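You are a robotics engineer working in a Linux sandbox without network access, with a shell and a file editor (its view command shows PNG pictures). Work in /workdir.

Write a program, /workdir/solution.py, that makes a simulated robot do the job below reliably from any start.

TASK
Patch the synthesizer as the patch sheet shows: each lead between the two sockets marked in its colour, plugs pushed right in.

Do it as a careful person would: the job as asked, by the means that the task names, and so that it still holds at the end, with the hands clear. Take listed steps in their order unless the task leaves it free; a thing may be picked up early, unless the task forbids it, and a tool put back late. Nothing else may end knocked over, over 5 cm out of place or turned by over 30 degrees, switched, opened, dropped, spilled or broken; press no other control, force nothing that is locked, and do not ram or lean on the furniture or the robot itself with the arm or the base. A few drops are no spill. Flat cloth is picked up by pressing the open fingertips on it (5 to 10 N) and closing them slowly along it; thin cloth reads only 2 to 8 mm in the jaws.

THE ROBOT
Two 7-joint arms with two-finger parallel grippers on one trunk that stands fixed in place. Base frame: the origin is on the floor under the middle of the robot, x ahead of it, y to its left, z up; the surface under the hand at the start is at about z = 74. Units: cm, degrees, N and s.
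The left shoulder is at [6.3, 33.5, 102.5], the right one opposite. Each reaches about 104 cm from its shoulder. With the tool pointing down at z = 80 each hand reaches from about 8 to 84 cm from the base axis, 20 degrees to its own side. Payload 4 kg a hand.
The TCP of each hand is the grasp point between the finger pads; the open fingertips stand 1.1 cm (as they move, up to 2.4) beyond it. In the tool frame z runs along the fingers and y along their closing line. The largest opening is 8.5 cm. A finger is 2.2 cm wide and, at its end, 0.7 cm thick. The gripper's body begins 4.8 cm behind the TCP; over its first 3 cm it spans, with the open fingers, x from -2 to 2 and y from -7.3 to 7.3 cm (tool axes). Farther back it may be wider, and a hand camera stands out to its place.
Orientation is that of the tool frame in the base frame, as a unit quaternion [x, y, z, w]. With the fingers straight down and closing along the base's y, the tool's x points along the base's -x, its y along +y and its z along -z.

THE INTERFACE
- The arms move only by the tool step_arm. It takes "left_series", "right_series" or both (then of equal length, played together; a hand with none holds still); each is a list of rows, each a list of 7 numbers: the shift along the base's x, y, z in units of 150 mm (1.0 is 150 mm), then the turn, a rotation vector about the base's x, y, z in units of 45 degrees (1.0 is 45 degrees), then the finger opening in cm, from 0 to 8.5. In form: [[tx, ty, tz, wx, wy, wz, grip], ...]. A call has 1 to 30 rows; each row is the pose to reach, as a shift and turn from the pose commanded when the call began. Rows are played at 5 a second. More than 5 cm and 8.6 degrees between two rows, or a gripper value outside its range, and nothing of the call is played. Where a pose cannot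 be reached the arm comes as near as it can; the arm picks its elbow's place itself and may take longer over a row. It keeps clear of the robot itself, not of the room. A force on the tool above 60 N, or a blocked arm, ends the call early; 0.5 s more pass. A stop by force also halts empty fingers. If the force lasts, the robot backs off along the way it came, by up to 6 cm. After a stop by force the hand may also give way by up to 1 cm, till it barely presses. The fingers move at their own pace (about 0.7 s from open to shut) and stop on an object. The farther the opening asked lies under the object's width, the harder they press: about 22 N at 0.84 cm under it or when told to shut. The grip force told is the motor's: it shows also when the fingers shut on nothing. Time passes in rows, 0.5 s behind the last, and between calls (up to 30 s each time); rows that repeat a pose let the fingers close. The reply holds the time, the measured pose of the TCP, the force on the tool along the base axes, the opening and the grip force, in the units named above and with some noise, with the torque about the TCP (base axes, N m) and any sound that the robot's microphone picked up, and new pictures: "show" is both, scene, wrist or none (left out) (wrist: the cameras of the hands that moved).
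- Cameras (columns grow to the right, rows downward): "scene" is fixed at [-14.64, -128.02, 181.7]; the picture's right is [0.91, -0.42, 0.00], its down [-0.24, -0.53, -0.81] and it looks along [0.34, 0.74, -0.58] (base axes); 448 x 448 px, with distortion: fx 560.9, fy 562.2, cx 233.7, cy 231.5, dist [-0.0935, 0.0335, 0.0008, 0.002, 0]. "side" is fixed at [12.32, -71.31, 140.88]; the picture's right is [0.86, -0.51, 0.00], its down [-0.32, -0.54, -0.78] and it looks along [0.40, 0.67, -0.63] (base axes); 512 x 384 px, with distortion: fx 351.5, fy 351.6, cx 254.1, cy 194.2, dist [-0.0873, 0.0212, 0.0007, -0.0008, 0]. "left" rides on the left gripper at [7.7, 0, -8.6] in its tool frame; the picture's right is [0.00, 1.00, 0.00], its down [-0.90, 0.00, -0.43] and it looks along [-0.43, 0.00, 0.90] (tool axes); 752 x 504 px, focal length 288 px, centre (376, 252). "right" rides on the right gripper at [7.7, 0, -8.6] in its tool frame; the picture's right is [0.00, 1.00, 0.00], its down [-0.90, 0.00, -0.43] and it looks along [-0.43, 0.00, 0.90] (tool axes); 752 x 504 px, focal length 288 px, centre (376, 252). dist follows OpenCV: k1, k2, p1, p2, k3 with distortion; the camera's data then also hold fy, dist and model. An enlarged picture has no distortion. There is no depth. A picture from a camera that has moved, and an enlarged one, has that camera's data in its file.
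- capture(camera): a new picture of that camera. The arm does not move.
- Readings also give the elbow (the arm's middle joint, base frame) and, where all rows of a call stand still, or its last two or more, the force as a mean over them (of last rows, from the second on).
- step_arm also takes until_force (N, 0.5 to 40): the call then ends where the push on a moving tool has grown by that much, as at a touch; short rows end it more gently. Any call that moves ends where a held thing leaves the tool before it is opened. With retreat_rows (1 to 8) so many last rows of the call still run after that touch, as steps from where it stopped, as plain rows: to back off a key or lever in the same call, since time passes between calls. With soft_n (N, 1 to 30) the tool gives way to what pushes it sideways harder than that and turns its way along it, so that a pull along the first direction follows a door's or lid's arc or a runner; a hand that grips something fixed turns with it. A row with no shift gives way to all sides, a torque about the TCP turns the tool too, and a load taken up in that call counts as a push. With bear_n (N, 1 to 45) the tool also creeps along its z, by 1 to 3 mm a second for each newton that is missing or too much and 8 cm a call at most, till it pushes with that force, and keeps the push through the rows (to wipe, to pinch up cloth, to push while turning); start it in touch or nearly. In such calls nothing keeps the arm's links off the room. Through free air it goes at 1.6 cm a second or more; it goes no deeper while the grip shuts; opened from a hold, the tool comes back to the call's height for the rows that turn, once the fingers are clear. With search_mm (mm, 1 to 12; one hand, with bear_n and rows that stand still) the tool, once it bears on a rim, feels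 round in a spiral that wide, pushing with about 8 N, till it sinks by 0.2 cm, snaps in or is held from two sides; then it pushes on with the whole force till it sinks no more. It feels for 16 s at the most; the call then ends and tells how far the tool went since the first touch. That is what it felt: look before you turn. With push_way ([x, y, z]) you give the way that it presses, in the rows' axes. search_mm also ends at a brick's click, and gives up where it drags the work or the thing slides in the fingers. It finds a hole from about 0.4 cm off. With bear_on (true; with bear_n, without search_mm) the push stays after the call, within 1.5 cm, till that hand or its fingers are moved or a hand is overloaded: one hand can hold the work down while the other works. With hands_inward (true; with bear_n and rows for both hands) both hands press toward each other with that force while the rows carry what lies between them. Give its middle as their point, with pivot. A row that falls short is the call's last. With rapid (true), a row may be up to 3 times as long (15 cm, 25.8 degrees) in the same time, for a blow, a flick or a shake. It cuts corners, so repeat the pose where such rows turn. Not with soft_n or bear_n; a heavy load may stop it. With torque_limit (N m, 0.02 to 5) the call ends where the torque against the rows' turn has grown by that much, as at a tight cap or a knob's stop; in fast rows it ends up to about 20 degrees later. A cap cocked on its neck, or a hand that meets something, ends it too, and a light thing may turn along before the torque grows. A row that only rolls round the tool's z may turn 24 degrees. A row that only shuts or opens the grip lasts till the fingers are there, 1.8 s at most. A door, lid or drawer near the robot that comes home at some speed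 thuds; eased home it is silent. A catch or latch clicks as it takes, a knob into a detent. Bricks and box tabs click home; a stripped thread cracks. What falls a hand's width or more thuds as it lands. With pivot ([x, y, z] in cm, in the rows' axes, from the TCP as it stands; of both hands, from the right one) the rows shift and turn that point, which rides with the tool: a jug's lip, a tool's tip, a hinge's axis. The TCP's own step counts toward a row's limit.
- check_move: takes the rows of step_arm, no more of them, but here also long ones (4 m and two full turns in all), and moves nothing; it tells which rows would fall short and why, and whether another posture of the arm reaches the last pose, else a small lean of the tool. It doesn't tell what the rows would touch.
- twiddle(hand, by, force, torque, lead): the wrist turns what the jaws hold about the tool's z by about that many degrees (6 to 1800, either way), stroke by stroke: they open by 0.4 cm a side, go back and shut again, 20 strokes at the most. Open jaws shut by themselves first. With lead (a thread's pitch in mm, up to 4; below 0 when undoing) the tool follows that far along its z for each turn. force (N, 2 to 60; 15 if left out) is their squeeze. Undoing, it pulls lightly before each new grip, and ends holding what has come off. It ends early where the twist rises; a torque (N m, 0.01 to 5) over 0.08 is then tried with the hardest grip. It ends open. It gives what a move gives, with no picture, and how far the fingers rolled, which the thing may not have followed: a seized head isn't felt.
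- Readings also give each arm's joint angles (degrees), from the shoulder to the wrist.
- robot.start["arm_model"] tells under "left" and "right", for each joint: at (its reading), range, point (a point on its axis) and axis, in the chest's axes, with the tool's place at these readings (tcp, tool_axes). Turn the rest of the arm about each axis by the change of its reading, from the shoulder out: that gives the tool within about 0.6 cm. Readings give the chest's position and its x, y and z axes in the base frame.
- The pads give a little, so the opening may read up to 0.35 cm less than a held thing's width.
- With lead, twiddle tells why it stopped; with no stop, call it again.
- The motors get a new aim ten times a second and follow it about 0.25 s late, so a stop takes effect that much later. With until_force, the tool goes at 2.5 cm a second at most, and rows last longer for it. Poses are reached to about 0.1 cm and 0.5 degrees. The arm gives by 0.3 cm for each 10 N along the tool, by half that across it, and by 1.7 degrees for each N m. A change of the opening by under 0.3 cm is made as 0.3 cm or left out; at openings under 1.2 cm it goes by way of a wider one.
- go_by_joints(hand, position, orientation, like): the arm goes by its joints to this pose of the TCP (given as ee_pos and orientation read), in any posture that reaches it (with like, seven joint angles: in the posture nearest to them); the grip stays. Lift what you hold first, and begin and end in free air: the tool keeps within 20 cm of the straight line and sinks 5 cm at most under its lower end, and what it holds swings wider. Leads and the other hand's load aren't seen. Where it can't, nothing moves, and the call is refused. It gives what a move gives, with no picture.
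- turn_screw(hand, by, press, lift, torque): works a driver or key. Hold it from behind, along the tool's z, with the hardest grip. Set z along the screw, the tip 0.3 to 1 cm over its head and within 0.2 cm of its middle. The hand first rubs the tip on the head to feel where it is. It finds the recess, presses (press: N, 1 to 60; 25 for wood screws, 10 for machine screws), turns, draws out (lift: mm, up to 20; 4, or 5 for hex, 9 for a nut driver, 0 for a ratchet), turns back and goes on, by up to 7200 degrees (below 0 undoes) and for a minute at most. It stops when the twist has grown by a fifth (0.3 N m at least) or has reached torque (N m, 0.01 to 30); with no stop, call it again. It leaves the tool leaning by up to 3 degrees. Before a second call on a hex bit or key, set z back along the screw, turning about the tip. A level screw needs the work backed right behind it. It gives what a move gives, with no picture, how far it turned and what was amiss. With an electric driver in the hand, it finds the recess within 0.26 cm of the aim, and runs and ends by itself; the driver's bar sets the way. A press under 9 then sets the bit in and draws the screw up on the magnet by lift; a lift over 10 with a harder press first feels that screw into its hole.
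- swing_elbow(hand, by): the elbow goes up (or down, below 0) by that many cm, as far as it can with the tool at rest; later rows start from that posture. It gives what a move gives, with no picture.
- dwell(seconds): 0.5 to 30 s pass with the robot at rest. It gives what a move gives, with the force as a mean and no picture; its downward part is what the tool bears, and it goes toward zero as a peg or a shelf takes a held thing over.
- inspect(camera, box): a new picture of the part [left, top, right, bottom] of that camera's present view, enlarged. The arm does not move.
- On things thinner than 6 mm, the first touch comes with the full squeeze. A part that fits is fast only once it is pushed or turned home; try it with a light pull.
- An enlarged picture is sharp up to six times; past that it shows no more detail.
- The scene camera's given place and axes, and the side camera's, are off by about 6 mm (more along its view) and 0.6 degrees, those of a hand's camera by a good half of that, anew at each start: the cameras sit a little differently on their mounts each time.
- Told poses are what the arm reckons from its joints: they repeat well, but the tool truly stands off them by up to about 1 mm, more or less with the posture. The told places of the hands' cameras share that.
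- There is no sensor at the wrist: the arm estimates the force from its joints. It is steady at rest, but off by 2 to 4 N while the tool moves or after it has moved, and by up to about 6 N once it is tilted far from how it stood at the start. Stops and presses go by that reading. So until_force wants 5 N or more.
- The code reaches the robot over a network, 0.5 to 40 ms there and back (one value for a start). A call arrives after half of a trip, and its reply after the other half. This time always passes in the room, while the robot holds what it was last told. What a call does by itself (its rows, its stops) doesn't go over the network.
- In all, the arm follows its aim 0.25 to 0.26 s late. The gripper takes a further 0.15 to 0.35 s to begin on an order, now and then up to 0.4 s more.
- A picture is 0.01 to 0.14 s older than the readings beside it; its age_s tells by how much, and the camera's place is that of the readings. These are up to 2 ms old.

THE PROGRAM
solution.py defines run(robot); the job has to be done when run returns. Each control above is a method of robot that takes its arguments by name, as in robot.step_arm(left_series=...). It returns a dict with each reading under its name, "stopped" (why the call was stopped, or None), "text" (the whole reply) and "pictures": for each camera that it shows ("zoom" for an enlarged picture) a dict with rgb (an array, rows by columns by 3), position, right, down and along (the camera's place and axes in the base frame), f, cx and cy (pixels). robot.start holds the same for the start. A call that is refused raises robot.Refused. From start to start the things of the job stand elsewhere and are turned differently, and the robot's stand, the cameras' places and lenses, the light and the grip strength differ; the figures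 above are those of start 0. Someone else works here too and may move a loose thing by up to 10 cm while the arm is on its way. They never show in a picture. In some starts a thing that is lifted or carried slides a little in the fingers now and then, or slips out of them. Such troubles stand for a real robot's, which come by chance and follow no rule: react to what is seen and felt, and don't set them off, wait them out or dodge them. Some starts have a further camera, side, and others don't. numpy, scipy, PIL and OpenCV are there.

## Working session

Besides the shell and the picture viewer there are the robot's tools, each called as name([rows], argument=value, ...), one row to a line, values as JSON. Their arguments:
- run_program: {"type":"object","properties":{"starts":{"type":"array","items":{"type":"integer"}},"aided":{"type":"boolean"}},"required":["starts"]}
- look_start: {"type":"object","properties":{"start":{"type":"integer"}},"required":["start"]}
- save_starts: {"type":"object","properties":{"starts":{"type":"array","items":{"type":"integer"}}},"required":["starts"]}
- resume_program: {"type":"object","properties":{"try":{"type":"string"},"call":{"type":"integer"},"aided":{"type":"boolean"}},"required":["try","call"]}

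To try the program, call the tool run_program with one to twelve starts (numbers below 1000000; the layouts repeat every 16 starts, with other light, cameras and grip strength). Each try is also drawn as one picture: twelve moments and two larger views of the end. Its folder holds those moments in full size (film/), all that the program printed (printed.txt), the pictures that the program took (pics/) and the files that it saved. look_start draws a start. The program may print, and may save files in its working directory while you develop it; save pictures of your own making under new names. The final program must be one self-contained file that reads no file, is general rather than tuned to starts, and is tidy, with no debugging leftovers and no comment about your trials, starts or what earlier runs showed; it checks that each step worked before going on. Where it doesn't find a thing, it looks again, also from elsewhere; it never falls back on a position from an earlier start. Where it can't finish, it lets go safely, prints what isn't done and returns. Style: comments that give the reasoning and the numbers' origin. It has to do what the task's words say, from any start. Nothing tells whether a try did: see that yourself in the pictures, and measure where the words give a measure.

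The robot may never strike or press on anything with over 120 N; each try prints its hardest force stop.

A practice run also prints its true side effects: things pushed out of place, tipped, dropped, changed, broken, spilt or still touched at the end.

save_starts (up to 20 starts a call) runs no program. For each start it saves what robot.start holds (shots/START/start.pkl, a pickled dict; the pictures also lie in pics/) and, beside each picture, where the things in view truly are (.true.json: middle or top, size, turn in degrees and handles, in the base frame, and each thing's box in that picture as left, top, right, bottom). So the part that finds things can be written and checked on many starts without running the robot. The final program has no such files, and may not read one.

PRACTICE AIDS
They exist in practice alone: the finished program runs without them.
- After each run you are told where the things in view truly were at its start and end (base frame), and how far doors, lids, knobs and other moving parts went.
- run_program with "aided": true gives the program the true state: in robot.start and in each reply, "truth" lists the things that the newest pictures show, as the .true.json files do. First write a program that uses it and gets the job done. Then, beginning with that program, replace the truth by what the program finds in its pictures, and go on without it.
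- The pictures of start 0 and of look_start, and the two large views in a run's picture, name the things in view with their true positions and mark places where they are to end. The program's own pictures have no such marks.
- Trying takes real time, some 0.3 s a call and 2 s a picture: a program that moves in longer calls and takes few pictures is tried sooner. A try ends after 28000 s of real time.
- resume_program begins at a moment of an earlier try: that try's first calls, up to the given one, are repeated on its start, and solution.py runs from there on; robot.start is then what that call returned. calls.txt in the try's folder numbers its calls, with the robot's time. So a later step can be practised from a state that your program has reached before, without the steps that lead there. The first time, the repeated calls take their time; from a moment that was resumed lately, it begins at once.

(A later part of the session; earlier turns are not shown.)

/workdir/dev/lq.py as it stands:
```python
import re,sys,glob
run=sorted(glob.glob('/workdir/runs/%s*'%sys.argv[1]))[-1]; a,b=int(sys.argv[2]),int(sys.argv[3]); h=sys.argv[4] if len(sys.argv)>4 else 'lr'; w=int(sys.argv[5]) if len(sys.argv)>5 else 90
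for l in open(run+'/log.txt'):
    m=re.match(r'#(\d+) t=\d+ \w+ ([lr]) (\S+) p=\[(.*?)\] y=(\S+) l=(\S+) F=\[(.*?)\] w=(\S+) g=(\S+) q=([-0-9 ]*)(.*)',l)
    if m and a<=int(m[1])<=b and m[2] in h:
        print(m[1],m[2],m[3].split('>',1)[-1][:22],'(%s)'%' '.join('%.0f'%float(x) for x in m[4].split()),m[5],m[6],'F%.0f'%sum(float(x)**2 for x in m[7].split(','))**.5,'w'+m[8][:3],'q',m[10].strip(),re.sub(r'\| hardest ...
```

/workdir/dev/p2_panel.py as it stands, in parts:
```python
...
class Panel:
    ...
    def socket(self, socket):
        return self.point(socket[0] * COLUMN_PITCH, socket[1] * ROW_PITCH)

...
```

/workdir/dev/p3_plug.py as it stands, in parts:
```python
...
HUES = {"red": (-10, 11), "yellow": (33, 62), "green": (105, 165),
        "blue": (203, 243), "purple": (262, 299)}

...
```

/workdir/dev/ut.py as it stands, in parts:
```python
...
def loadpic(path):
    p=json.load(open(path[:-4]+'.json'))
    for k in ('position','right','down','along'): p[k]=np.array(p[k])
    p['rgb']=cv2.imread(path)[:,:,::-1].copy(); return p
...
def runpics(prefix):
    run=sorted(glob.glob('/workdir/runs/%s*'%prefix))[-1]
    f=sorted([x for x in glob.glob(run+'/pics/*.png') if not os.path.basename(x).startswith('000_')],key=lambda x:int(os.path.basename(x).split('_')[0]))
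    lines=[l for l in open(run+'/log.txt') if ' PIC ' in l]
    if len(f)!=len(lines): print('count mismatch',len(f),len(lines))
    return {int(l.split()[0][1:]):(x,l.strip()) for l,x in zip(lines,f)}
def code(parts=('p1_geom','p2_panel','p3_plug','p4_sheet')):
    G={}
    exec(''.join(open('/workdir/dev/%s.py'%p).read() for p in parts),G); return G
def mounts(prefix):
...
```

View /workdir/tmp/v.png

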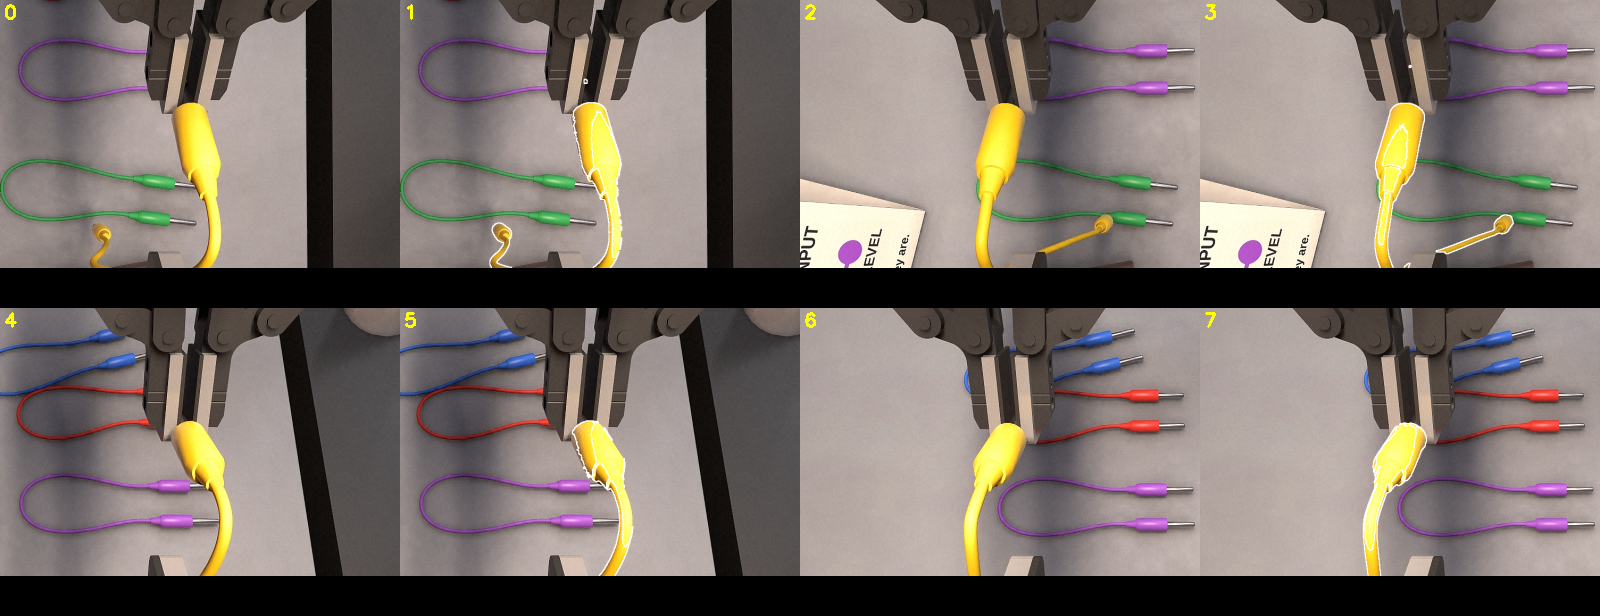

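```bash
cd /workdir/dev; cat > t_k.py <<'E'
from ut import *
from multiprocessing import Pool
def f(run):
    name=os.path.basename(run)
    fs=sorted(glob.glob(run+'/pics/*zoom.png'))[:60:2]
    if len(fs)<8: return None
    H=np.zeros(120)
    for x in fs:
        rgb=cv2.GaussianBlur(cv2.imread(x)[:,:,::-1].astype(np.float32),(0,0),.7)/255; hsv=cv2.cvtColor(rgb,cv2.COLOR_RGB2HSV)
        grey=rgb[(hsv[...,1]<.3)&(hsv[...,2]>.2)]
        if len(grey)<1000: continue
        c=np.median(grey/grey.mean(1,keepdims=True),0)
        h=cv2.cvtColor(rgb/c,cv2.COLOR_RGB2HSV); s=(h[...,1]>.36)&(h[...,1]*h[...,2]>.12)
        H+=np.histogram((h[...,0][s]+30)%360-30,np.arange(-30,331,3))[0]
    return name,H/len(fs)
runs=[r for p in ('020','045','046','049') for r in sorted(glob.glob('../runs/%s*'%p))]
with Pool(4) as p: R=[r for r in p.map(f,runs) if r]
print('   '+''.join('%-10d'%a for a in range(-30,330,30)))
for n,H in R: print(n[-2:],''.join(' .:*#'[int(np.digitize(h,[3,15,60,300]))] for h in H))
E
python3 t_k.py; nproc
```

```text
   -30       0         30        60        90        120       150       180       210       240       270       300       
32  ......::*##*:..*#*::**####.....  .  .         ...::*#####:                       *###:..........:#######*:.            
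33 .......::###*:.:##*:***###*:..                  ..:**####*.                       *###:.......     :**###*:..          .
34   .....::###:..:##*:***####*....                 .:**#####:.                     .*###:.........:**#*####*.             
35  ....:::*###*:::*#::***####:.... .          .  ...:**####*:                       ###*:..........:##*#####*:            
36 :::::****###:. .*#*****####:.......................:**###*.                       .#*:.           .:**###*:.           .
37 ......:::*##*:::*#*::*#####......           . ....:**####*..                      *###::.........:*######*:.            
39          ##.     : ..:**###                         .:*##*                         ##.            .##*##*::.            
41 ...:.:::*###*:.:##*:**####*...   .           .....:**####*:.                      ###*::.........:***#####*:.        . .
42 ::...::::###::::##::***####*............. ........:**####*.                     ..####:...........*######*....   ..*###*
43          :#*    .:..:**####                          .:*##                         ##:         .:*###****.              
45   ....:::*##*..:*#*::*####*..                    ..:*####*:.                      *###:.......    .:**###*.             
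47 .....:::*###::..##:::*#####....                 ..:***###*:.                      ####:..........:##*####*..       :*:..
49 ......:::*##:...*#::***###*....      .         ...::**###*.                       *##*:..........:##*####*:..          .
51  ....::::*##*:..*#*:**#####:..                 ..::**####:.                       *##*:........  :*#**###*:.            
52  .....:::*##:..:##*:***####:.                    .:**####*:                     ..*###*:.........:*#######*:.           
55   ....:::###:...*#:::**####...........         . ..:**####*.                      *##*:.......   .:**####*.         ..  
57  ....::::*##*:..:#:::*#####:...                . ..**####*.                       ###*:........ . .:*####:.             
59 .....::::###:...*#*::**####:.                 ...::**#####:.                      ###*:......... .::**####*.           .
60 ......:::*##*:.:##*::**###*....             ......:**####*.                      .*##*:..........:*######*:.          ..
62 .......::###*:.:##*:***####:......................::*#####*.                      *##*::.........:*#######*:            
63   ....:::*##:. .*#:::*####*...                  ...:*####*.                     ..*###:.......  .:*#**###*.             
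54 .......::*##*:::*#:::*#####*:...................:::**####:.                      .*###:..........:*#*####*:.            
56 .....:::*###:.  *#:::**####..                   ..:**####*:.                      *##*:..........:##**####:.            
61   ....::*###::.:*#*:*#####*.......................::**###*:.                      ###*::.......  .:***####:             
64 .......:*###::..*#:::*#####....       .        ....:**####:                       *##*:..........:*######*.             
66 ......::*###:...*#*:***####..                    .:**#####:.                   ...###*:..........:##*#####:.            
69  .....:::###::..*#:::*#####.                     .:**####*:.                      ####:..........:*#######*.            
70      ..:*###*:..*#:.:*####*..                  ...:***###*.                       ###*:..          .#*##*.              
72  ....::::*##*:..*#*::**####.                     .:**###:.                        :###*:.........:*######:.             
74 .......::*##*::.*#:::**####........... . . .. .....**####:.                       *###:..........:*######:..            
77  ....::::###:...##*:***####:..                  ..:**####*.                     ..####::........:*##**###:..            
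79  .....:::*##:...*#*::*#####:.                  ...:**####*.                       *###:......  .:*##**###:.             
80 ###**:::*###*:::##*:**#####*****:..   ...........::**####*.                       ####*:.........:*######*::........:*##
17 #*::.:::*###*:::*#*:***####**:... ... .   ........:**####*:....                  .####*:..........*#**###:..        :###
18   ......:*##.  .*#::*######:..                   .:**####*                         *.              :*####:.             
19  ...:::::###*:..*#::***####.                    ..:**####*:                       *##*:..........::**#####*:            
20   ..::::*###*:..*#*:***####:......................::*####*.                       ###**::......   .:*###**:.            
21 .......::*##::..*#:::*#####:...             .. . .:**####*..                      ####:...........:######*..           .
22  ......::*##*:..##*::*####*......................::**####*.                       ###*:......      .***#*:.             
26 :......::*##*:.:*#::*#######***##*.  ...........:::*####*:.                       *##*:...       .::**###*:.         ***
t8 *::::::**###*:::*#::***####*.... ..       . .....::**####*.                       *##*:.....     ..:**###:           :##
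2
```

```bash
cd /workdir/dev; sed -i 's/^HUES = .*/HUES = {"red": (-10, 11), "yellow": (33, 85), "green": (105, 170),/; s/^        "blue": (203, 243), "purple": (262, 299)}/        "blue": (200, 243), "purple": (258, 304)}/' p3_plug.py; grep -n -A1 "^HUES" p3_plug.py
sh_() { awk -v a=$2 -v b=$3 '/^#/{n=substr($1,2)+0} n>=a&&n<=b' ../runs/049_start$1/log.txt | grep -E "true|touch|front|depth|search|pushed|SLIDE|TROUBLE|handing|ring" | grep -v "^#" | cut -c1-150; echo; }
sh_ 19 415 460; sh_ 20 435 487; sh_ 8 280 337
```

```text
7:HUES = {"red": (-10, 11), "yellow": (33, 85), "green": (105, 170),
8-        "blue": (200, 243), "purple": (258, 304)}
   true [38.8, -0.1, 88.1] -20.0 2 err [-0.01  0.17  0.19] est tilt 2.6 bearing -80
  front 3.0400000000000023
   true [40.6, 18.1, 103.5] -179.0 25 err [0.23 0.03 0.68] est tilt 30.1 bearing 0
   true [39.2, 18.1, 85.4] -169.0 5 err [0.54 0.05 0.47] est tilt 0.3 bearing -105
  ring [-0.03 -0.08  0.  ]
  touch [-0.51 -0.09 -0.51] [2.58 0.   5.45]
  touch [0.01 0.   0.01] [ 2.33 -0.01  6.13]
  depth 0.000934947824546839
  searched 0.7005917780589073 [ 0.48 -0.07 -0.7 ]
TROUBLE purple the pin did not find the socket
  front 4.340000000000003
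   true [40.3, 18.2, 103.5] -173.0 3 err [ 0.33 -0.01 -0.02] est tilt 29.7 bearing -0
   true [39.4, 18.2, 84.7] 178.0 32 err [ 0.33 -0.07  1.21] est tilt 0.3 bearing -157
  ring None
  touch [-0.7   0.12 -0.64] [ 1.77 -0.01  4.9 ]
  touch [-0.  0. -0.] [ 1.38 -0.01  5.78]
  depth 0.04014229664960567
  searched 1.1256650630885616 [ 0.48  0.18 -1.13]
  pushed 2.916105649120766
  pushed 2.6436767592995665
TROUBLE purple the plug did not snap in

  handing [-0.2  -0.13 -0.13] 8.398106530281634 0.7997342618288374
   true [33.4, 12.2, 95.5] -87.0 54 err [-0.14  0.17 -0.05] est tilt 53.5 bearing -90
  front 2.1800000000000015
   true [38.2, 12.0, 98.1] -138.0 24 err [0.28 0.47 0.38] est tilt 20.7 bearing -124
   true [38.6, 12.7, 86.2] -138.0 3 err [ 0.23  0.34 -0.3 ] est tilt 0.1 bearing 142
  ring [-0.07 -0.05  0.  ]
  touch [ 0.07  0.11 -0.16] [2.16 0.   7.  ]
  depth 0.26649298420264245
  searched 0.4306647825054739 [-0.19  0.56 -0.43]
TROUBLE blue the pin did not find the socket
  front 2.5000000000000018
   true [38.7, 11.4, 98.1] -100.0 32 err [ 0.08  0.76 -0.63] est tilt 20.3 bearing -93
   true [38.7, 12.1, 86.8] -98.0 12 err [ 0.11  0.87 -0.77] est tilt 0.2 bearing 135
  ring [-0.1  -0.03  0.  ]
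  touch [ 0.02  0.42 -0.53] [ 2.27 -0.    7.66]
  touch [-0.06 -1.17  1.46] [ 2.05 -0.    8.3 ]
TROUBLE blue the pin did not touch the panel where it should
  front 3.0600000000000023
   true [37.6, 12.1, 98.1] -150.0 32 err [ 0.59  0.48 -1.69] est tilt 20.3 bearing -144
   true [37.7, 12.2, 87.2] -149.0 12 err [ 1.15  0.75 -1.25] est tilt 0.2 bearing -63
  ring [-0.05 -0.03  0.  ]
  touch [-0.89 -0.67  1.38] [ 2.03 -0.    8.25]
TROUBLE blue the pin did not touch the panel where it should

  front 2.960000000000002
   true [41.4, 15.8, 91.5] -36.0 21 err [0.06 0.07 0.05] est tilt 20.4 bearing -101
  test SLIDE left 0.47 -5 attempt>plug_second>glide
   true [41.6, 16.4, 85.9] -37.0 0 err [-0.07 -0.01  0.48] est tilt 5.1 bearing 76
  ring [-0.02  0.08  0.  ]
  touch [ 0.06  0.31 -0.4 ] [1.43 0.   5.84]
  touch [ 0.    0.01 -0.01] [1.22 0.   6.31]
  depth 0.005068227731044317
  searched 0.3272010658007929 [-0.23 -0.62 -0.33]
TROUBLE red the pin did not find the socket
  front 2.4600000000000017
   true [41.9, 15.7, 91.6] -5.0 37 err [-0.25  0.51 -0.13] est tilt 15.0 bearing -70
   true [41.8, 15.9, 86.5] -8.0 22 err [-0.19  0.5  -0.59] est tilt 0.3 bearing -40
  ring [-0.01  0.05  0.  ]
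  touch [ 0.21 -0.62  0.85] [1.36 0.   6.84]
  touch [ 0. -0.  0.] [1.77 0.   5.85]
  depth 2.7113036253467726e-05
  searched 0.36719940838153775 [-0.05 -0.61 -0.37]
TROUBLE red the pin did not find the socket
  front 2.880000000000002
   true [41.2, 15.7, 91.7] -53.0 47 err [0.01 0.09 0.17] est tilt 15.5 bearing -120
   true [41.5, 16.4, 85.9] -58.0 32 err [ 0.04 -0.    0.03] est tilt 0.1 bearing 48
  ring None
  touch [-0.18 -0.3   0.45] [1.8  0.   5.97]
  touch [-0. -0.  0.] [2.01 0.   5.44]
  depth -0.021350486114528167
  searched 0.5982134852328187 [ 0.35 -0.58 -0.6 ]
TROUBLE red the pin did not find the socket
```

```bash
cd /workdir/dev; python3 lq.py ../runs/049_start17 762 779 r 170 | cut -c1-170; grep -n "found\|strand" ../runs/049_start17/log.txt | sed -n 7,16p | cut -c1-150; cat > t_l.py <<'E'
from ut import *
G=code(); R=[]
for run in sorted(glob.glob('../runs/04[69]*')):
    name=os.path.basename(run); P=runpics(name); m=mounts(name)
    if name[-2:] in('22','20','21','26','72','19'): continue
    panel=G['Panel'](m['origin'],m['yaw'])
    patch={'yellow':[(1,0),(2,1)],'green':[(2,0),(3,1)],'red':[(0,0),(4,1)],'blue':[(3,0),(5,1)],'purple':[(4,0),(5,0)]}
    ks=[k for k in P if 'inspect>look_closely' in P[k][1]]
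    if name.endswith('17'): ks=ks[-3:]
    for k in ks[:3]:
        v=G['View'](loadpic(P[k][0]),m['left']); r=[G['barrel_front'](v,c,G['seated'](panel.socket(s))) for c in patch for s in patch[c]]
        r=np.array([np.nan if x is None else x-3 for x in r]); R.append(r)
        if name[-2:] in ('17','54','80'): print(name[-2:],k,r)
R=np.array(R).ravel(); R=R[abs(R)<.5]; print(len(R),np.percentile(R,[1,5,25,50,75,95,99]))
ims=['../runs/049_start20/film.png']
im=cv2.imread(ims[0]); cv2.imwrite('/workdir/tmp/v.png',im[400:])
E
python3 t_l.py
```

```text
762 r _faulty (27 24 78) -124 0 F1 w3.5 q 67 56 -6 67 6 58 -18 
763 r _faulty (27 24 76) -124 -0 F2 w3.5 q 67 57 -6 68 6 55 -18 
764 r set_grip>rest>_faulty (27 24 76) -124 -0 F1 w0.0 q 67 57 -6 68 6 55 -18 
765 r set_grip>rest>_faulty (27 24 76) -124 -0 F1 w2.4 q 67 57 -6 68 6 55 -18 
767 r back_off>rest>_faulty (27 24 76) -124 -0 F1 w2.4 q 67 57 -6 68 6 55 -18 
768 r _faulty (27 24 84) -124 -0 F1 w2.4 q 67 51 -6 65 6 64 -18 
769 r _faulty (27 24 104) -124 -0 F1 w2.4 q 67 45 -7 41 5 94 -16 
770 r _faulty (25 25 106) 150 -5 F2 w8.5 q 76 47 10 33 -3 102 -100 
772 r _faulty (27 27 105) -135 -3 F12 w2.2 q 70 47 -4 34 3 95 -27 
774 r back_off>rest>_faulty (27 27 105) -135 -3 F12 w2.2 q 70 47 -4 35 3 95 -27 
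776 r _faulty (25 25 106) 152 -4 F2 w8.5 q 76 49 8 28 -3 105 -99 
778 r _faulty (27 27 105) -135 -4 F22 w2.2 q 69 46 -5 36 3 94 -28 
1010:  found []
1013:  found []
1016:  found []
1019:  found [(-0.08, array([41.22, 26.09, 79.39]), 3)]
1032:  found []
1035:  found []
1038:  found []
1041:  found [(-0.08, array([41.29, 26.19, 79.13]), 8)]
1054:  found []
1057:  found []
54 454 [-0.94  0.    0.04  0.02  0.    0.04  0.4  -0.02 -0.04  0.26]
54 457 [-0.02 -0.02  1.56 -0.02 -0.04  0.02  0.   -0.02  0.   -0.02]
80 443 [ 0.   -0.02 -0.02 -0.04 -0.06  0.    0.94 -0.04  0.24  0.86]
80 446 [ 0.    0.74  1.92 -0.02  0.08  0.02 -0.02 -0.06 -0.04 -0.1 ]
17 959 [-0.42 -0.02  0.34 -0.02 -0.04  0.06 -1.46   nan  0.04  0.2 ]
17 962 [ 0.    1.72 -1.2   0.28   nan -0.04  0.04  1.98  0.04  1.6 ]
17 965 [ 0.18 -0.02  0.02  0.06  0.04 -0.06  0.26 -0.06 -0.04  0.92]
289 [-0.24 -0.14 -0.06 -0.02  0.04  0.2   0.3 ]
```

View /workdir/tmp/v.png

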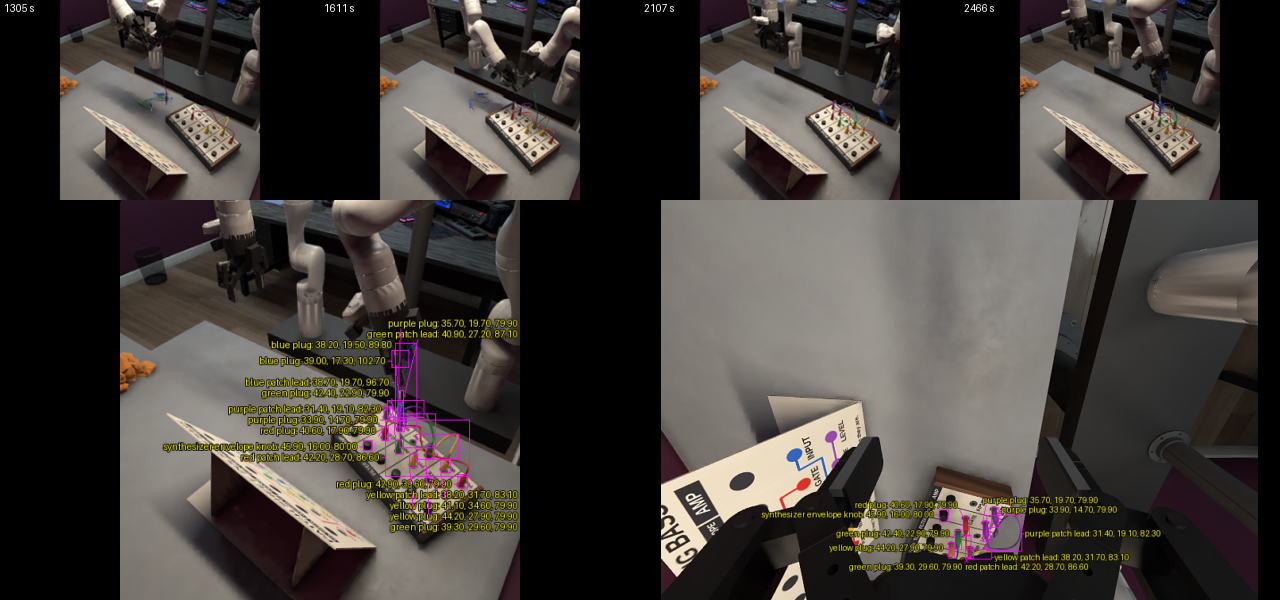

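```bash
cd /workdir/dev; ls; wc -l p*.py hooks.py; cat build.sh; cat p1_geom.py
```

```text
bak046
build.sh
e1.py
e2.py
e3.py
e4.py
fronts.pkl
hooks.py
lib0.py
lq.py
m72.py
mk.py
old2_p6.py
old3_p5.py
old3_p6.py
old4_p4.py
old4_p6.py
old_p2.py
old_p6.py
ov.py
p1_geom.py
p2_panel.py
p3_plug.py
p4_sheet.py
p5_hand.py
p6_task.py
sm.sh
t2.py
t3.py
t4.py
t5.py
t6.py
t7.py
t8.py
t9.py
t_aim.py
t_col.py
t_f.py
t_g.py
t_h.py
t_i.py
t_j.py
t_k.py
t_l.py
t_loc.py
t_m.py
t_panel.py
t_plug.py
t_prof.py
t_ring.py
t_s.py
t_track.py
ta.py
tl.py
ut.py
x0.py
x1.py
x2.py
x3.py
x4.py
x5.py
x6.py
xs.sh
xs2.sh
xslip.py
zz.py
  139 p1_geom.py
  166 p2_panel.py
  265 p3_plug.py
  112 p4_sheet.py
  260 p5_hand.py
  881 p6_task.py
   44 hooks.py
 1867 total
cd /workdir/dev; cat p1_geom.py p2_panel.py p3_plug.py p4_sheet.py p5_hand.py hooks.py p6_task.py $1 > ../solution.py; python3 -m py_compile ../solution.py
import collections
import itertools

import cv2
import numpy as np
from scipy import ndimage
from scipy.optimize import least_squares
from scipy.spatial.transform import Rotation

# ---------------------------------------------------------------------------
# Sizes (cm), measured on rectified close-ups of the things themselves
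# ---------------------------------------------------------------------------
TABLE_Z = 74.0              # from the task; only the first guess
PANEL_HEIGHT = 5.2          # the panel above the table
COLUMNS, COLUMN_PITCH, ROW_PITCH = 6, 5.3, 5.2
SOCKETS = [(c, r) for r in (0, 1) for c in range(COLUMNS)]   # row 0 is in front
RING_RADIUS = 0.94          # the dark ring printed round each socket
KNOB_ROW, KNOB_HEIGHT = 10.8, 1.8   # the knobs: behind the front row, above the panel
CASE = (-4.0, 30.5, -3.9, 15.9)     # left, right, front, back, from socket (0, 0)

# A plug, along its axis from the tip: steel pin, coloured barrel, tapered tail.
PIN_END, BARREL_END, PLUG_END = 3.0, 6.2, 7.4
PIN_RADIUS, BARREL_RADIUS, CABLE_RADIUS = 0.31, 0.7, 0.2
CABLE_LENGTH = 29.0

FINGERTIP = 2.4             # nearly shut fingertips beyond the TCP (from the task)
CAMERA_PLACE = np.array([7.7, 0.0, -8.6])   # in the tool frame (from the task)

HAND_LENGTH = 31.0          # wrist joint to TCP (from the arm model)
# Shoulder to wrist: links of 42.1 and 31.4 give 24.3 to 73.5 between the elbow's stops.
WRIST_REACH = (26.0, 71.0)

UP = np.array([0.0, 0.0, 1.0])


class Trouble(Exception):
    """A step did not work; the caller looks again and retries."""


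class Stuck(Exception):
    """Any further move could do harm, so the job ends here."""


# ---------------------------------------------------------------------------
# Geometry
# ---------------------------------------------------------------------------
def unit(v):
    v = np.asarray(v, float)
    return v / np.linalg.norm(v)


def heading(degrees):
    return np.array([np.cos(np.radians(degrees)), np.sin(np.radians(degrees)), 0.0])


def bearing(v):
    return float(np.degrees(np.arctan2(v[1], v[0])))


def wrap(degrees, lowest=-180.0):
    return (degrees - lowest) % 360.0 + lowest


def turn(axis, degrees):
    return Rotation.from_rotvec(unit(axis) * np.radians(degrees)).as_matrix()


def angle_between(a, b):
    return float(np.degrees(np.arccos(np.clip(unit(a) @ unit(b), -1, 1))))


def attitude(yaw, lean=0.0):
    """Tool axes. Upright at yaw 0 the camera is on the robot's side; a
    positive lean tips the hand over toward its camera."""
    return turn(UP, yaw) @ turn([0, 1, 0], -lean) @ np.diag([-1.0, 1.0, -1.0])


class View:
    """A picture with its pinhole camera. `mount` is the camera's seating
    error: a shift (cm) and a turn (radians) in the camera's own axes."""

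    def __init__(self, picture, mount=np.zeros(6)):
        self.picture = picture
        self.rgb = picture["rgb"]
        self.f = picture["f"]
        self.centre = np.array([picture["cx"], picture["cy"]], float)
        told = np.column_stack([picture["right"], picture["down"], picture["along"]])
        self.position = np.asarray(picture["position"], float) + told @ mount[:3]
        self.axes = told @ Rotation.from_rotvec(mount[3:]).as_matrix()

    def project(self, points):
        local = (np.asarray(points, float) - self.position) @ self.axes
        # Points behind the camera are thrown far outside the picture.
        return self.centre + self.f * local[..., :2] / np.maximum(local[..., 2:], 1e-2)

    def ray(self, pixel):
        flat = (np.asarray(pixel, float) - self.centre) / self.f
        return np.concatenate([flat, np.ones_like(flat[..., :1])], -1) @ self.axes.T

    def on_level(self, pixel, z):
        ray = self.ray(pixel)
        return self.position + ray * (z - self.position[2]) / ray[..., 2:]

    def shows(self, points, margin=0):
        pixel = self.project(points)
        size = np.array(self.rgb.shape[1::-1])
        return np.all((pixel >= margin) & (pixel <= size - 1 - margin), -1)

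    def sample(self, image, points, outside=0):
        """The values of `image` at a two-dimensional array of points."""
        pixel = np.clip(self.project(points), -1e4, 1e4).astype(np.float32)
        return cv2.remap(image, pixel[..., 0], pixel[..., 1], cv2.INTER_LINEAR,
                         borderMode=cv2.BORDER_CONSTANT, borderValue=outside)

    def grey(self):
        return self.rgb.astype(np.float32).mean(2)


def lattice(origin, across, along, xs, ys):
    """Points origin + x * across + y * along, one row for each y."""
    return origin + xs[None, :, None] * across + ys[:, None, None] * along


def disc(radius):
    size = 2 * int(round(radius)) + 1
    return cv2.getStructuringElement(cv2.MORPH_ELLIPSE, (size, size))


def peak(score):
    """Column and row of the highest value, refined by a parabola, and the value."""
    row, column = np.unravel_index(np.argmax(score), score.shape)
    place = np.array([column, row], float)
    for k, (line, i) in enumerate(((score[row], column), (score[:, column], row))):
        if 0 < i < len(line) - 1:
            bend = line[i - 1] - 2 * line[i] + line[i + 1]
            if bend < 0:
                place[k] += 0.5 * (line[i - 1] - line[i + 1]) / bend
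    return place, float(score[row, column])
```

```bash
cd /workdir/dev; cat p5_hand.py hooks.py
```

```text
# ---------------------------------------------------------------------------
# The hands
# ---------------------------------------------------------------------------
class Rig:
    """The robot with its newest readings."""

    def __init__(self, robot):
        self.robot = robot
        self.readings = robot.start
        self.sounds = ""        # what the microphone picked up in the last move

    def call(self, control, **arguments):
        try:
            reply = getattr(self.robot, control)(**arguments)
        except self.robot.Refused as refusal:
            raise Trouble(f"{control} was refused: {refusal}") from refusal
        if "left_ee_pos" in reply:
            self.readings = reply
            self.sounds += " ".join(line for line in reply["text"].splitlines() if "heard" in line)
        return reply

    def heard(self, sound):
        return sound in self.sounds

    def play(self, rows, **options):
        series = {f"{hand.name}_series": np.array(own, float).tolist()
                  for hand, own in rows.items()}
        reply = self.call("step_arm", **series, **options)
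        for hand in rows:
            hand.last_yaw = hand.yaw
        return reply

    def move(self, goals, pace=3.0, touch=None, spare=0.0):
        """Take one hand or both straight to their poses, at `pace` cm a row at
        most. With `touch` (N) a contact may end the move; then False is returned.
        A hand that falls short gets one more try, and must then be within
        `spare` cm and three times as many degrees."""
        self.sounds = ""
        for _ in range(2):
            outcome = self.glide(goals, pace, touch)
            if outcome != "short":
                return outcome == "there"
        for hand, goal in goals.items():
            if (abs(hand.pose() - goal) > spare * np.array([1, 1, 1, 3, 3])).any():
                raise Trouble("a hand fell short of its pose")
        return True

    def glide(self, goals, pace, touch):
        """One try of a move, which ends "there", "touched" or "short"."""
        ways = {hand: (hand.pose(), goal - hand.pose()) for hand, goal in goals.items()}
        # Rows may be 8.6 degrees apart. The ends are eased to keep a hanging
        # plug from swinging, which makes the middle 1.5 times as fast.
        count = 1 + int(1.5 * max(max(np.linalg.norm(way[:3]) / pace, np.linalg.norm(way[3:]) / 7.5)
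                                  for _, way in ways.values()))
        share = np.arange(1, count + 1) / count
        options = {"until_force": touch} if touch else {}
        # 22 rows turn by less than half a turn, so the rotation vectors do not flip.
        for part in np.array_split(share ** 2 * (3 - 2 * share), -(-count // 22)):
            reply = self.play({hand: hand.rows_to(start + np.outer(part, way))
                               for hand, (start, way) in ways.items()}, **options)
            if reply["stopped"]:
                if touch and "force" in reply["stopped"]:
                    return "touched"
                raise Trouble(f"a move was stopped: {reply['stopped']}")
            for hand, (start, way) in ways.items():
                if hand.slipped:
                    raise Trouble("the plug has slipped out of the fingers")
                if np.linalg.norm(way[:3]) > 7 or np.linalg.norm(way[3:]) > 20:
                    hand.mind_elbow()
            for hand, (start, way) in ways.items():
                gap = hand.pose() - start - part[-1] * way
                # Under a push the arm gives by some 0.4 cm for each 10 N.
                if np.linalg.norm(gap[:3]) > 1.0 + (touch or 0) / 20 or abs(gap[3:]).max() > 4:
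                    LOG('  short', hand.name, (start + way).round(1), gap.round(1))
                    return "short"
        return "there"


def finger_drop(lean):
    """How far the shut fingertips' lower corner lies below the TCP."""
    return FINGERTIP * np.cos(np.radians(lean)) + 1.1 * np.sin(np.radians(abs(lean)))


class Hand:
    """One hand with its camera. The closing line always stays level, so a pose
    is a position, a yaw and a lean. The yaw is counted on through full turns,
    because the wrist has a stop."""

    def __init__(self, rig, name):
        self.rig, self.name = rig, name
        self.mount = np.zeros(6)
        self.held = None        # the plug in its fingers, in the tool frame
        self.grip = min(8.5, self.reading("gripper_width"))
        self.shoulder = np.array([6.3, 33.5 if name == "left" else -33.5, 102.5])
        last_joint = self.reading("joint angles")[6]
        self.last_yaw = (bearing(self.position - self.shoulder) + 180
                         + (-last_joint if name == "left" else last_joint))

    def reading(self, what):
        return self.rig.readings[f"{self.name}_{what}"]

    @property
    def position(self):
        return np.array(self.reading("ee_pos"), float)

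    @property
    def axes(self):
        return Rotation.from_quat(self.reading("orientation")).as_matrix()

    @property
    def yaw(self):
        return wrap(bearing(self.axes[:, 1]) - 90, self.last_yaw - 180)

    @property
    def lean(self):
        return float(np.degrees(np.arctan2(self.axes[:, 2] @ heading(self.yaw), -self.axes[2, 2])))

    @property
    def opening(self):
        return self.reading("gripper_width")

    @property
    def slipped(self):
        """The pin, the thinnest part that is held, reads 0.6 cm."""
        return self.held is not None and self.opening < 0.4

    @property
    def force(self):
        return float(np.linalg.norm(self.reading("ft_force")))

    @property
    def plug(self):
        return self.held.out_of(self.position, self.axes)

    @property
    def lowest(self):
        """The height of the fingertips, or of the held plug's tip if that is lower."""
        fingers = self.position[2] - finger_drop(self.lean)
        return fingers if self.held is None else min(fingers, self.plug.tip[2])

    def hold(self, plug, gripped_at):
        """The pads have centred the plug and laid it flat between them."""
        seen = plug.into(self.position, self.axes)
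        axis = unit(seen.axis * (1, 0, 1))
        self.held = Plug(seen.at(gripped_at) * (1, 0, 1) + gripped_at * axis, axis)

    def within_reach(self, pose):
        """The pose, drawn toward or away from the shoulder as far as the elbow needs."""
        arm = pose[:3] - HAND_LENGTH * attitude(*pose[3:])[:, 2] - self.shoulder
        length = np.linalg.norm(arm)
        return pose + np.append(arm * (np.clip(length, *WRIST_REACH) / length - 1), (0, 0))

    def reaches(self, pose):
        return np.allclose(self.within_reach(pose), pose)

    def wound(self, yaw, position):
        """`yaw` counted so that the wrist can take it at `position`. Its stop
        lies where the camera stands between the hand and the shoulder."""
        return wrap(yaw, bearing(np.asarray(position) - self.shoulder))

    def eased(self, yaw, position):
        """`yaw`, kept 45 degrees off the wrist's stop. Near that stop the arm
        helps out with its shoulder, which only works well while the hand is low."""
        stop = bearing(np.asarray(position) - self.shoulder)
        return float(np.clip(yaw, stop + 45, stop + 315))

    def pose(self, position=None, yaw=None, lean=None):
        """Five numbers; what is left out stays as it is."""
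        return np.array([*(self.position if position is None else position),
                         self.yaw if yaw is None else yaw, self.lean if lean is None else lean])

    def rows_to(self, poses):
        here, axes = self.position, self.axes
        turns = [Rotation.from_matrix(attitude(*pose[3:]) @ axes.T) for pose in poses]
        return [[*(pose[:3] - here) / 15, *rotation.as_rotvec(degrees=True) / 45, self.grip]
                for pose, rotation in zip(poses, turns)]

    def move(self, position=None, yaw=None, lean=None, **options):
        return self.rig.move({self: self.pose(position, yaw, lean)}, **options)

    def go(self, pose, **options):
        return self.rig.move({self: pose}, **options)

    def travel(self, position, yaw, lean=0.0):
        """A move in free air, as near to the place as the arm reaches. Long turns
        are made upright, because a hand that leans away from the shoulder runs
        into the stop of joint 6."""
        yaw = self.wound(yaw, position)
        poses = [self.pose(position, yaw, lean)]
        if abs(yaw - self.yaw) > 100:
            poses = [self.pose(lean=0), self.pose(position, yaw, 0)] + poses
        for pose in poses:
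            pose = self.within_reach(pose)
            if abs(pose - self.pose()).max() > 0.5:
                self.go(pose, spare=4)

    def shift(self, by, **options):
        return self.move(self.position + by, **options)

    def set_grip(self, opening):
        """Five resting rows cover the gripper's delay and its travel."""
        self.grip = opening
        self.rest(5)
        return self.opening

    def let_go(self):
        """Opening to 2.5 cm frees a barrel without touching its neighbours."""
        self.held = None
        self.set_grip(2.5)

    def rest(self, count, **options):
        return self.rig.play({self: [[0, 0, 0, 0, 0, 0, self.grip]] * count}, **options)

    def mind_elbow(self):
        """Over many moves the elbow drifts sideways, until a joint meets its stop.
        Right above the line from shoulder to wrist it is far from all stops.
        While the wrist is nearly straight a swing would flip it, so it waits."""
        wrist = self.position - HAND_LENGTH * self.axes[:, 2]
        sideways = unit(np.cross(UP, wrist - self.shoulder))
        drift = abs((self.reading("elbow") - self.shoulder) @ sideways)
        if drift > 6 and abs(self.reading("joint angles")[5]) > 30:
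            self.rig.call("swing_elbow", hand=self.name, by=20)

    def unwind(self):
        """While the upper arm stands upright, joints 1 and 3 can wind up against
        each other by half a turn, and then they soon meet their stops. They turn
        back if the elbow goes round the upright on its outer side and is raised
        where joint 2 keeps its sign: near the shoulder for minus, far for plus."""
        if abs(self.reading("joint angles")[2]) > 80:
            self.travel(self.shoulder + (36, 0, 10), 180)
            self.rig.call("swing_elbow", hand=self.name, by=-3)
            self.move(self.shoulder + (22 if self.reading("joint angles")[1] < 0 else 50, 0, 10))
            self.rig.call("swing_elbow", hand=self.name, by=20)

    def aim(self, point, yaw, lean, distance):
        """Look at a point from a distance. It comes to lie 12 degrees off the
        tool's axis, in the part of the picture that the fingers leave free."""
        slope = np.radians(lean + 12)
        camera = point + distance * (np.cos(slope) * UP - np.sin(slope) * heading(yaw))
        self.travel(camera - attitude(yaw, lean) @ CAMERA_PLACE, yaw, lean)
        return self.look()

    def look(self):
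        return View(self.rig.call("capture", camera=self.name)["pictures"][self.name], self.mount)

    def look_closely(self, point, radius):
        """An enlarged picture of `radius` cm round a point."""
        camera = self.position + self.axes @ CAMERA_PLACE
        # The camera's axes and lens in the tool frame, from the task.
        right, down, along = ((point - camera) @ self.axes) @ np.array(
            [[0, -0.9, -0.43], [1, 0, 0], [0, -0.43, 0.9]])
        along = max(along, 1.0)
        half = np.clip(288 * radius / along, 42, 250)
        u = np.clip(376 + 288 * right / along, 1.3 * half, 752 - 1.3 * half)
        v = np.clip(252 + 288 * down / along, half, 504 - half)
        box = [int(u - 1.3 * half), int(v - half), int(u + 1.3 * half), int(v + half)]
        return View(self.rig.call("inspect", camera=self.name, box=box)["pictures"]["zoom"],
                    self.mount)


# ======== development hooks (not part of the final program) ========
import time as _time, pickle as _pickle, inspect as _inspect
np.set_printoptions(precision=2, suppress=True, linewidth=200)
_log=open('log.txt','w'); _n=[0]; _truth={}; _rig=[None]
def LOG(*a):
    print(*a,file=_log,flush=True)
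_call=Rig.call
def _where():
    return '>'.join(f.function for f in _inspect.stack()[2:7][::-1] if f.function not in('call','play','_logged','<module>','<listcomp>','_run_code','run','move','_run_module_as_main','_run_module_code','run_path','patch_lead','go'))
def _logged(self,control,**kw):
    _rig[0]=self
    if self.readings['time_s']>3600 and not _truth.get('cap'):
        _truth['cap']=1; raise Stuck('dev cap')
    r=_call(self,control,**kw); _n[0]+=1
    for t in r.get('truth') or []:
        pass
    if 'truth' in r and r.get('pictures'): _truth['now']=r['truth']
    if control in('capture','inspect'):
        LOG(f'#{_n[0]} PIC {kw.get("camera")} {_where()}')
    elif 'left_ee_pos' in r:
        h=kw.get('hand') or ('left' if 'left_series' in kw else 'right')
        extra=r['text'].split('\n'); extra=[l for l in extra if not l.startswith(('left_','right_','chest','time_s')) and 'joints allow' not in l and not l.startswith('stops so far')]
        R=Rotation.from_quat(r[h+'_orientation']).as_matrix(); yw=bearing(R[:,1])-90
        LOG(f'#{_n[0]} t={r["time_s"]:.0f} {control[:5]} {h[0]} {_where()} p={np.array(r[h+"_ee_pos"])} y={wrap(yw):.0f} l={np.degrees(np.arctan2(R[:,2]@heading(yw),-R[2,2])):.0f} F={r[h+"_ft_force"]} w={r[h+"_gripper_width"]} g={r[h+"_grip_force"]} q={" ".join("%.0f"%a for a in r[h+"_joint angles"])}',' | '.join(extra).replace('the force on the tool changed by as much as was asked; the commanded pose now lies on the row\'s line, as far along as the tool got','force').replace('; the commanded pose is now the measured one',''))
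    return r
Rig.call=_logged
def TRUTH(colour,plug=None):
    for t in _truth.get('now',[]):
        if t['name'].endswith((colour or '')+' plug'):
            if plug is None: LOG('   true',t['centre'],t.get('yaw'),t.get('tilt'))
            elif np.linalg.norm(plug.at(3.7)-t['centre'])<2: LOG('   true',t['centre'],t.get('yaw'),t.get('tilt'),'err',plug.at(3.7)-t['centre'],'est tilt %.1f bearing %.0f'%(angle_between(plug.axis,-UP),bearing(plug.axis)))
def SNAP(P,half=70,cam='side'):
    rb=_rig[0].robot
    if 'scene' not in rb.start['pictures']:
        _rig[0].call('capture',camera='scene'); return
    if cam not in rb.start['pictures']: cam='scene'
    pic=rb.start['pictures'][cam]; v=View(pic); u=v.project(P); H,W=pic['rgb'].shape[:2]
    u=np.clip(u,[half*1.3,half],[W-half*1.3,H-half])
    _rig[0].call('inspect',camera=cam,box=[int(u[0]-half*1.3),int(u[1]-half),int(u[0]+half*1.3),int(u[1]+half)])
def RECORD(kind,views,colour,plug):
    ts=[t for t in _truth.get('now',[]) if t['name']==colour+' plug' and np.linalg.norm(plug.at(3.7)-t['centre'])<2]
    hand=_rig[0].readings
    _pickle.dump(dict(kind=kind,views=[dict(v.picture,position=v.position,right=v.axes[:,0],down=v.axes[:,1],along=v.axes[:,2]) for v in views],colour=colour,tip=plug.tip,axis=plug.axis,truth=ts[0] if ts else None),open('rec_%03d_%s.pkl'%(_n[0],kind),'wb'))
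```

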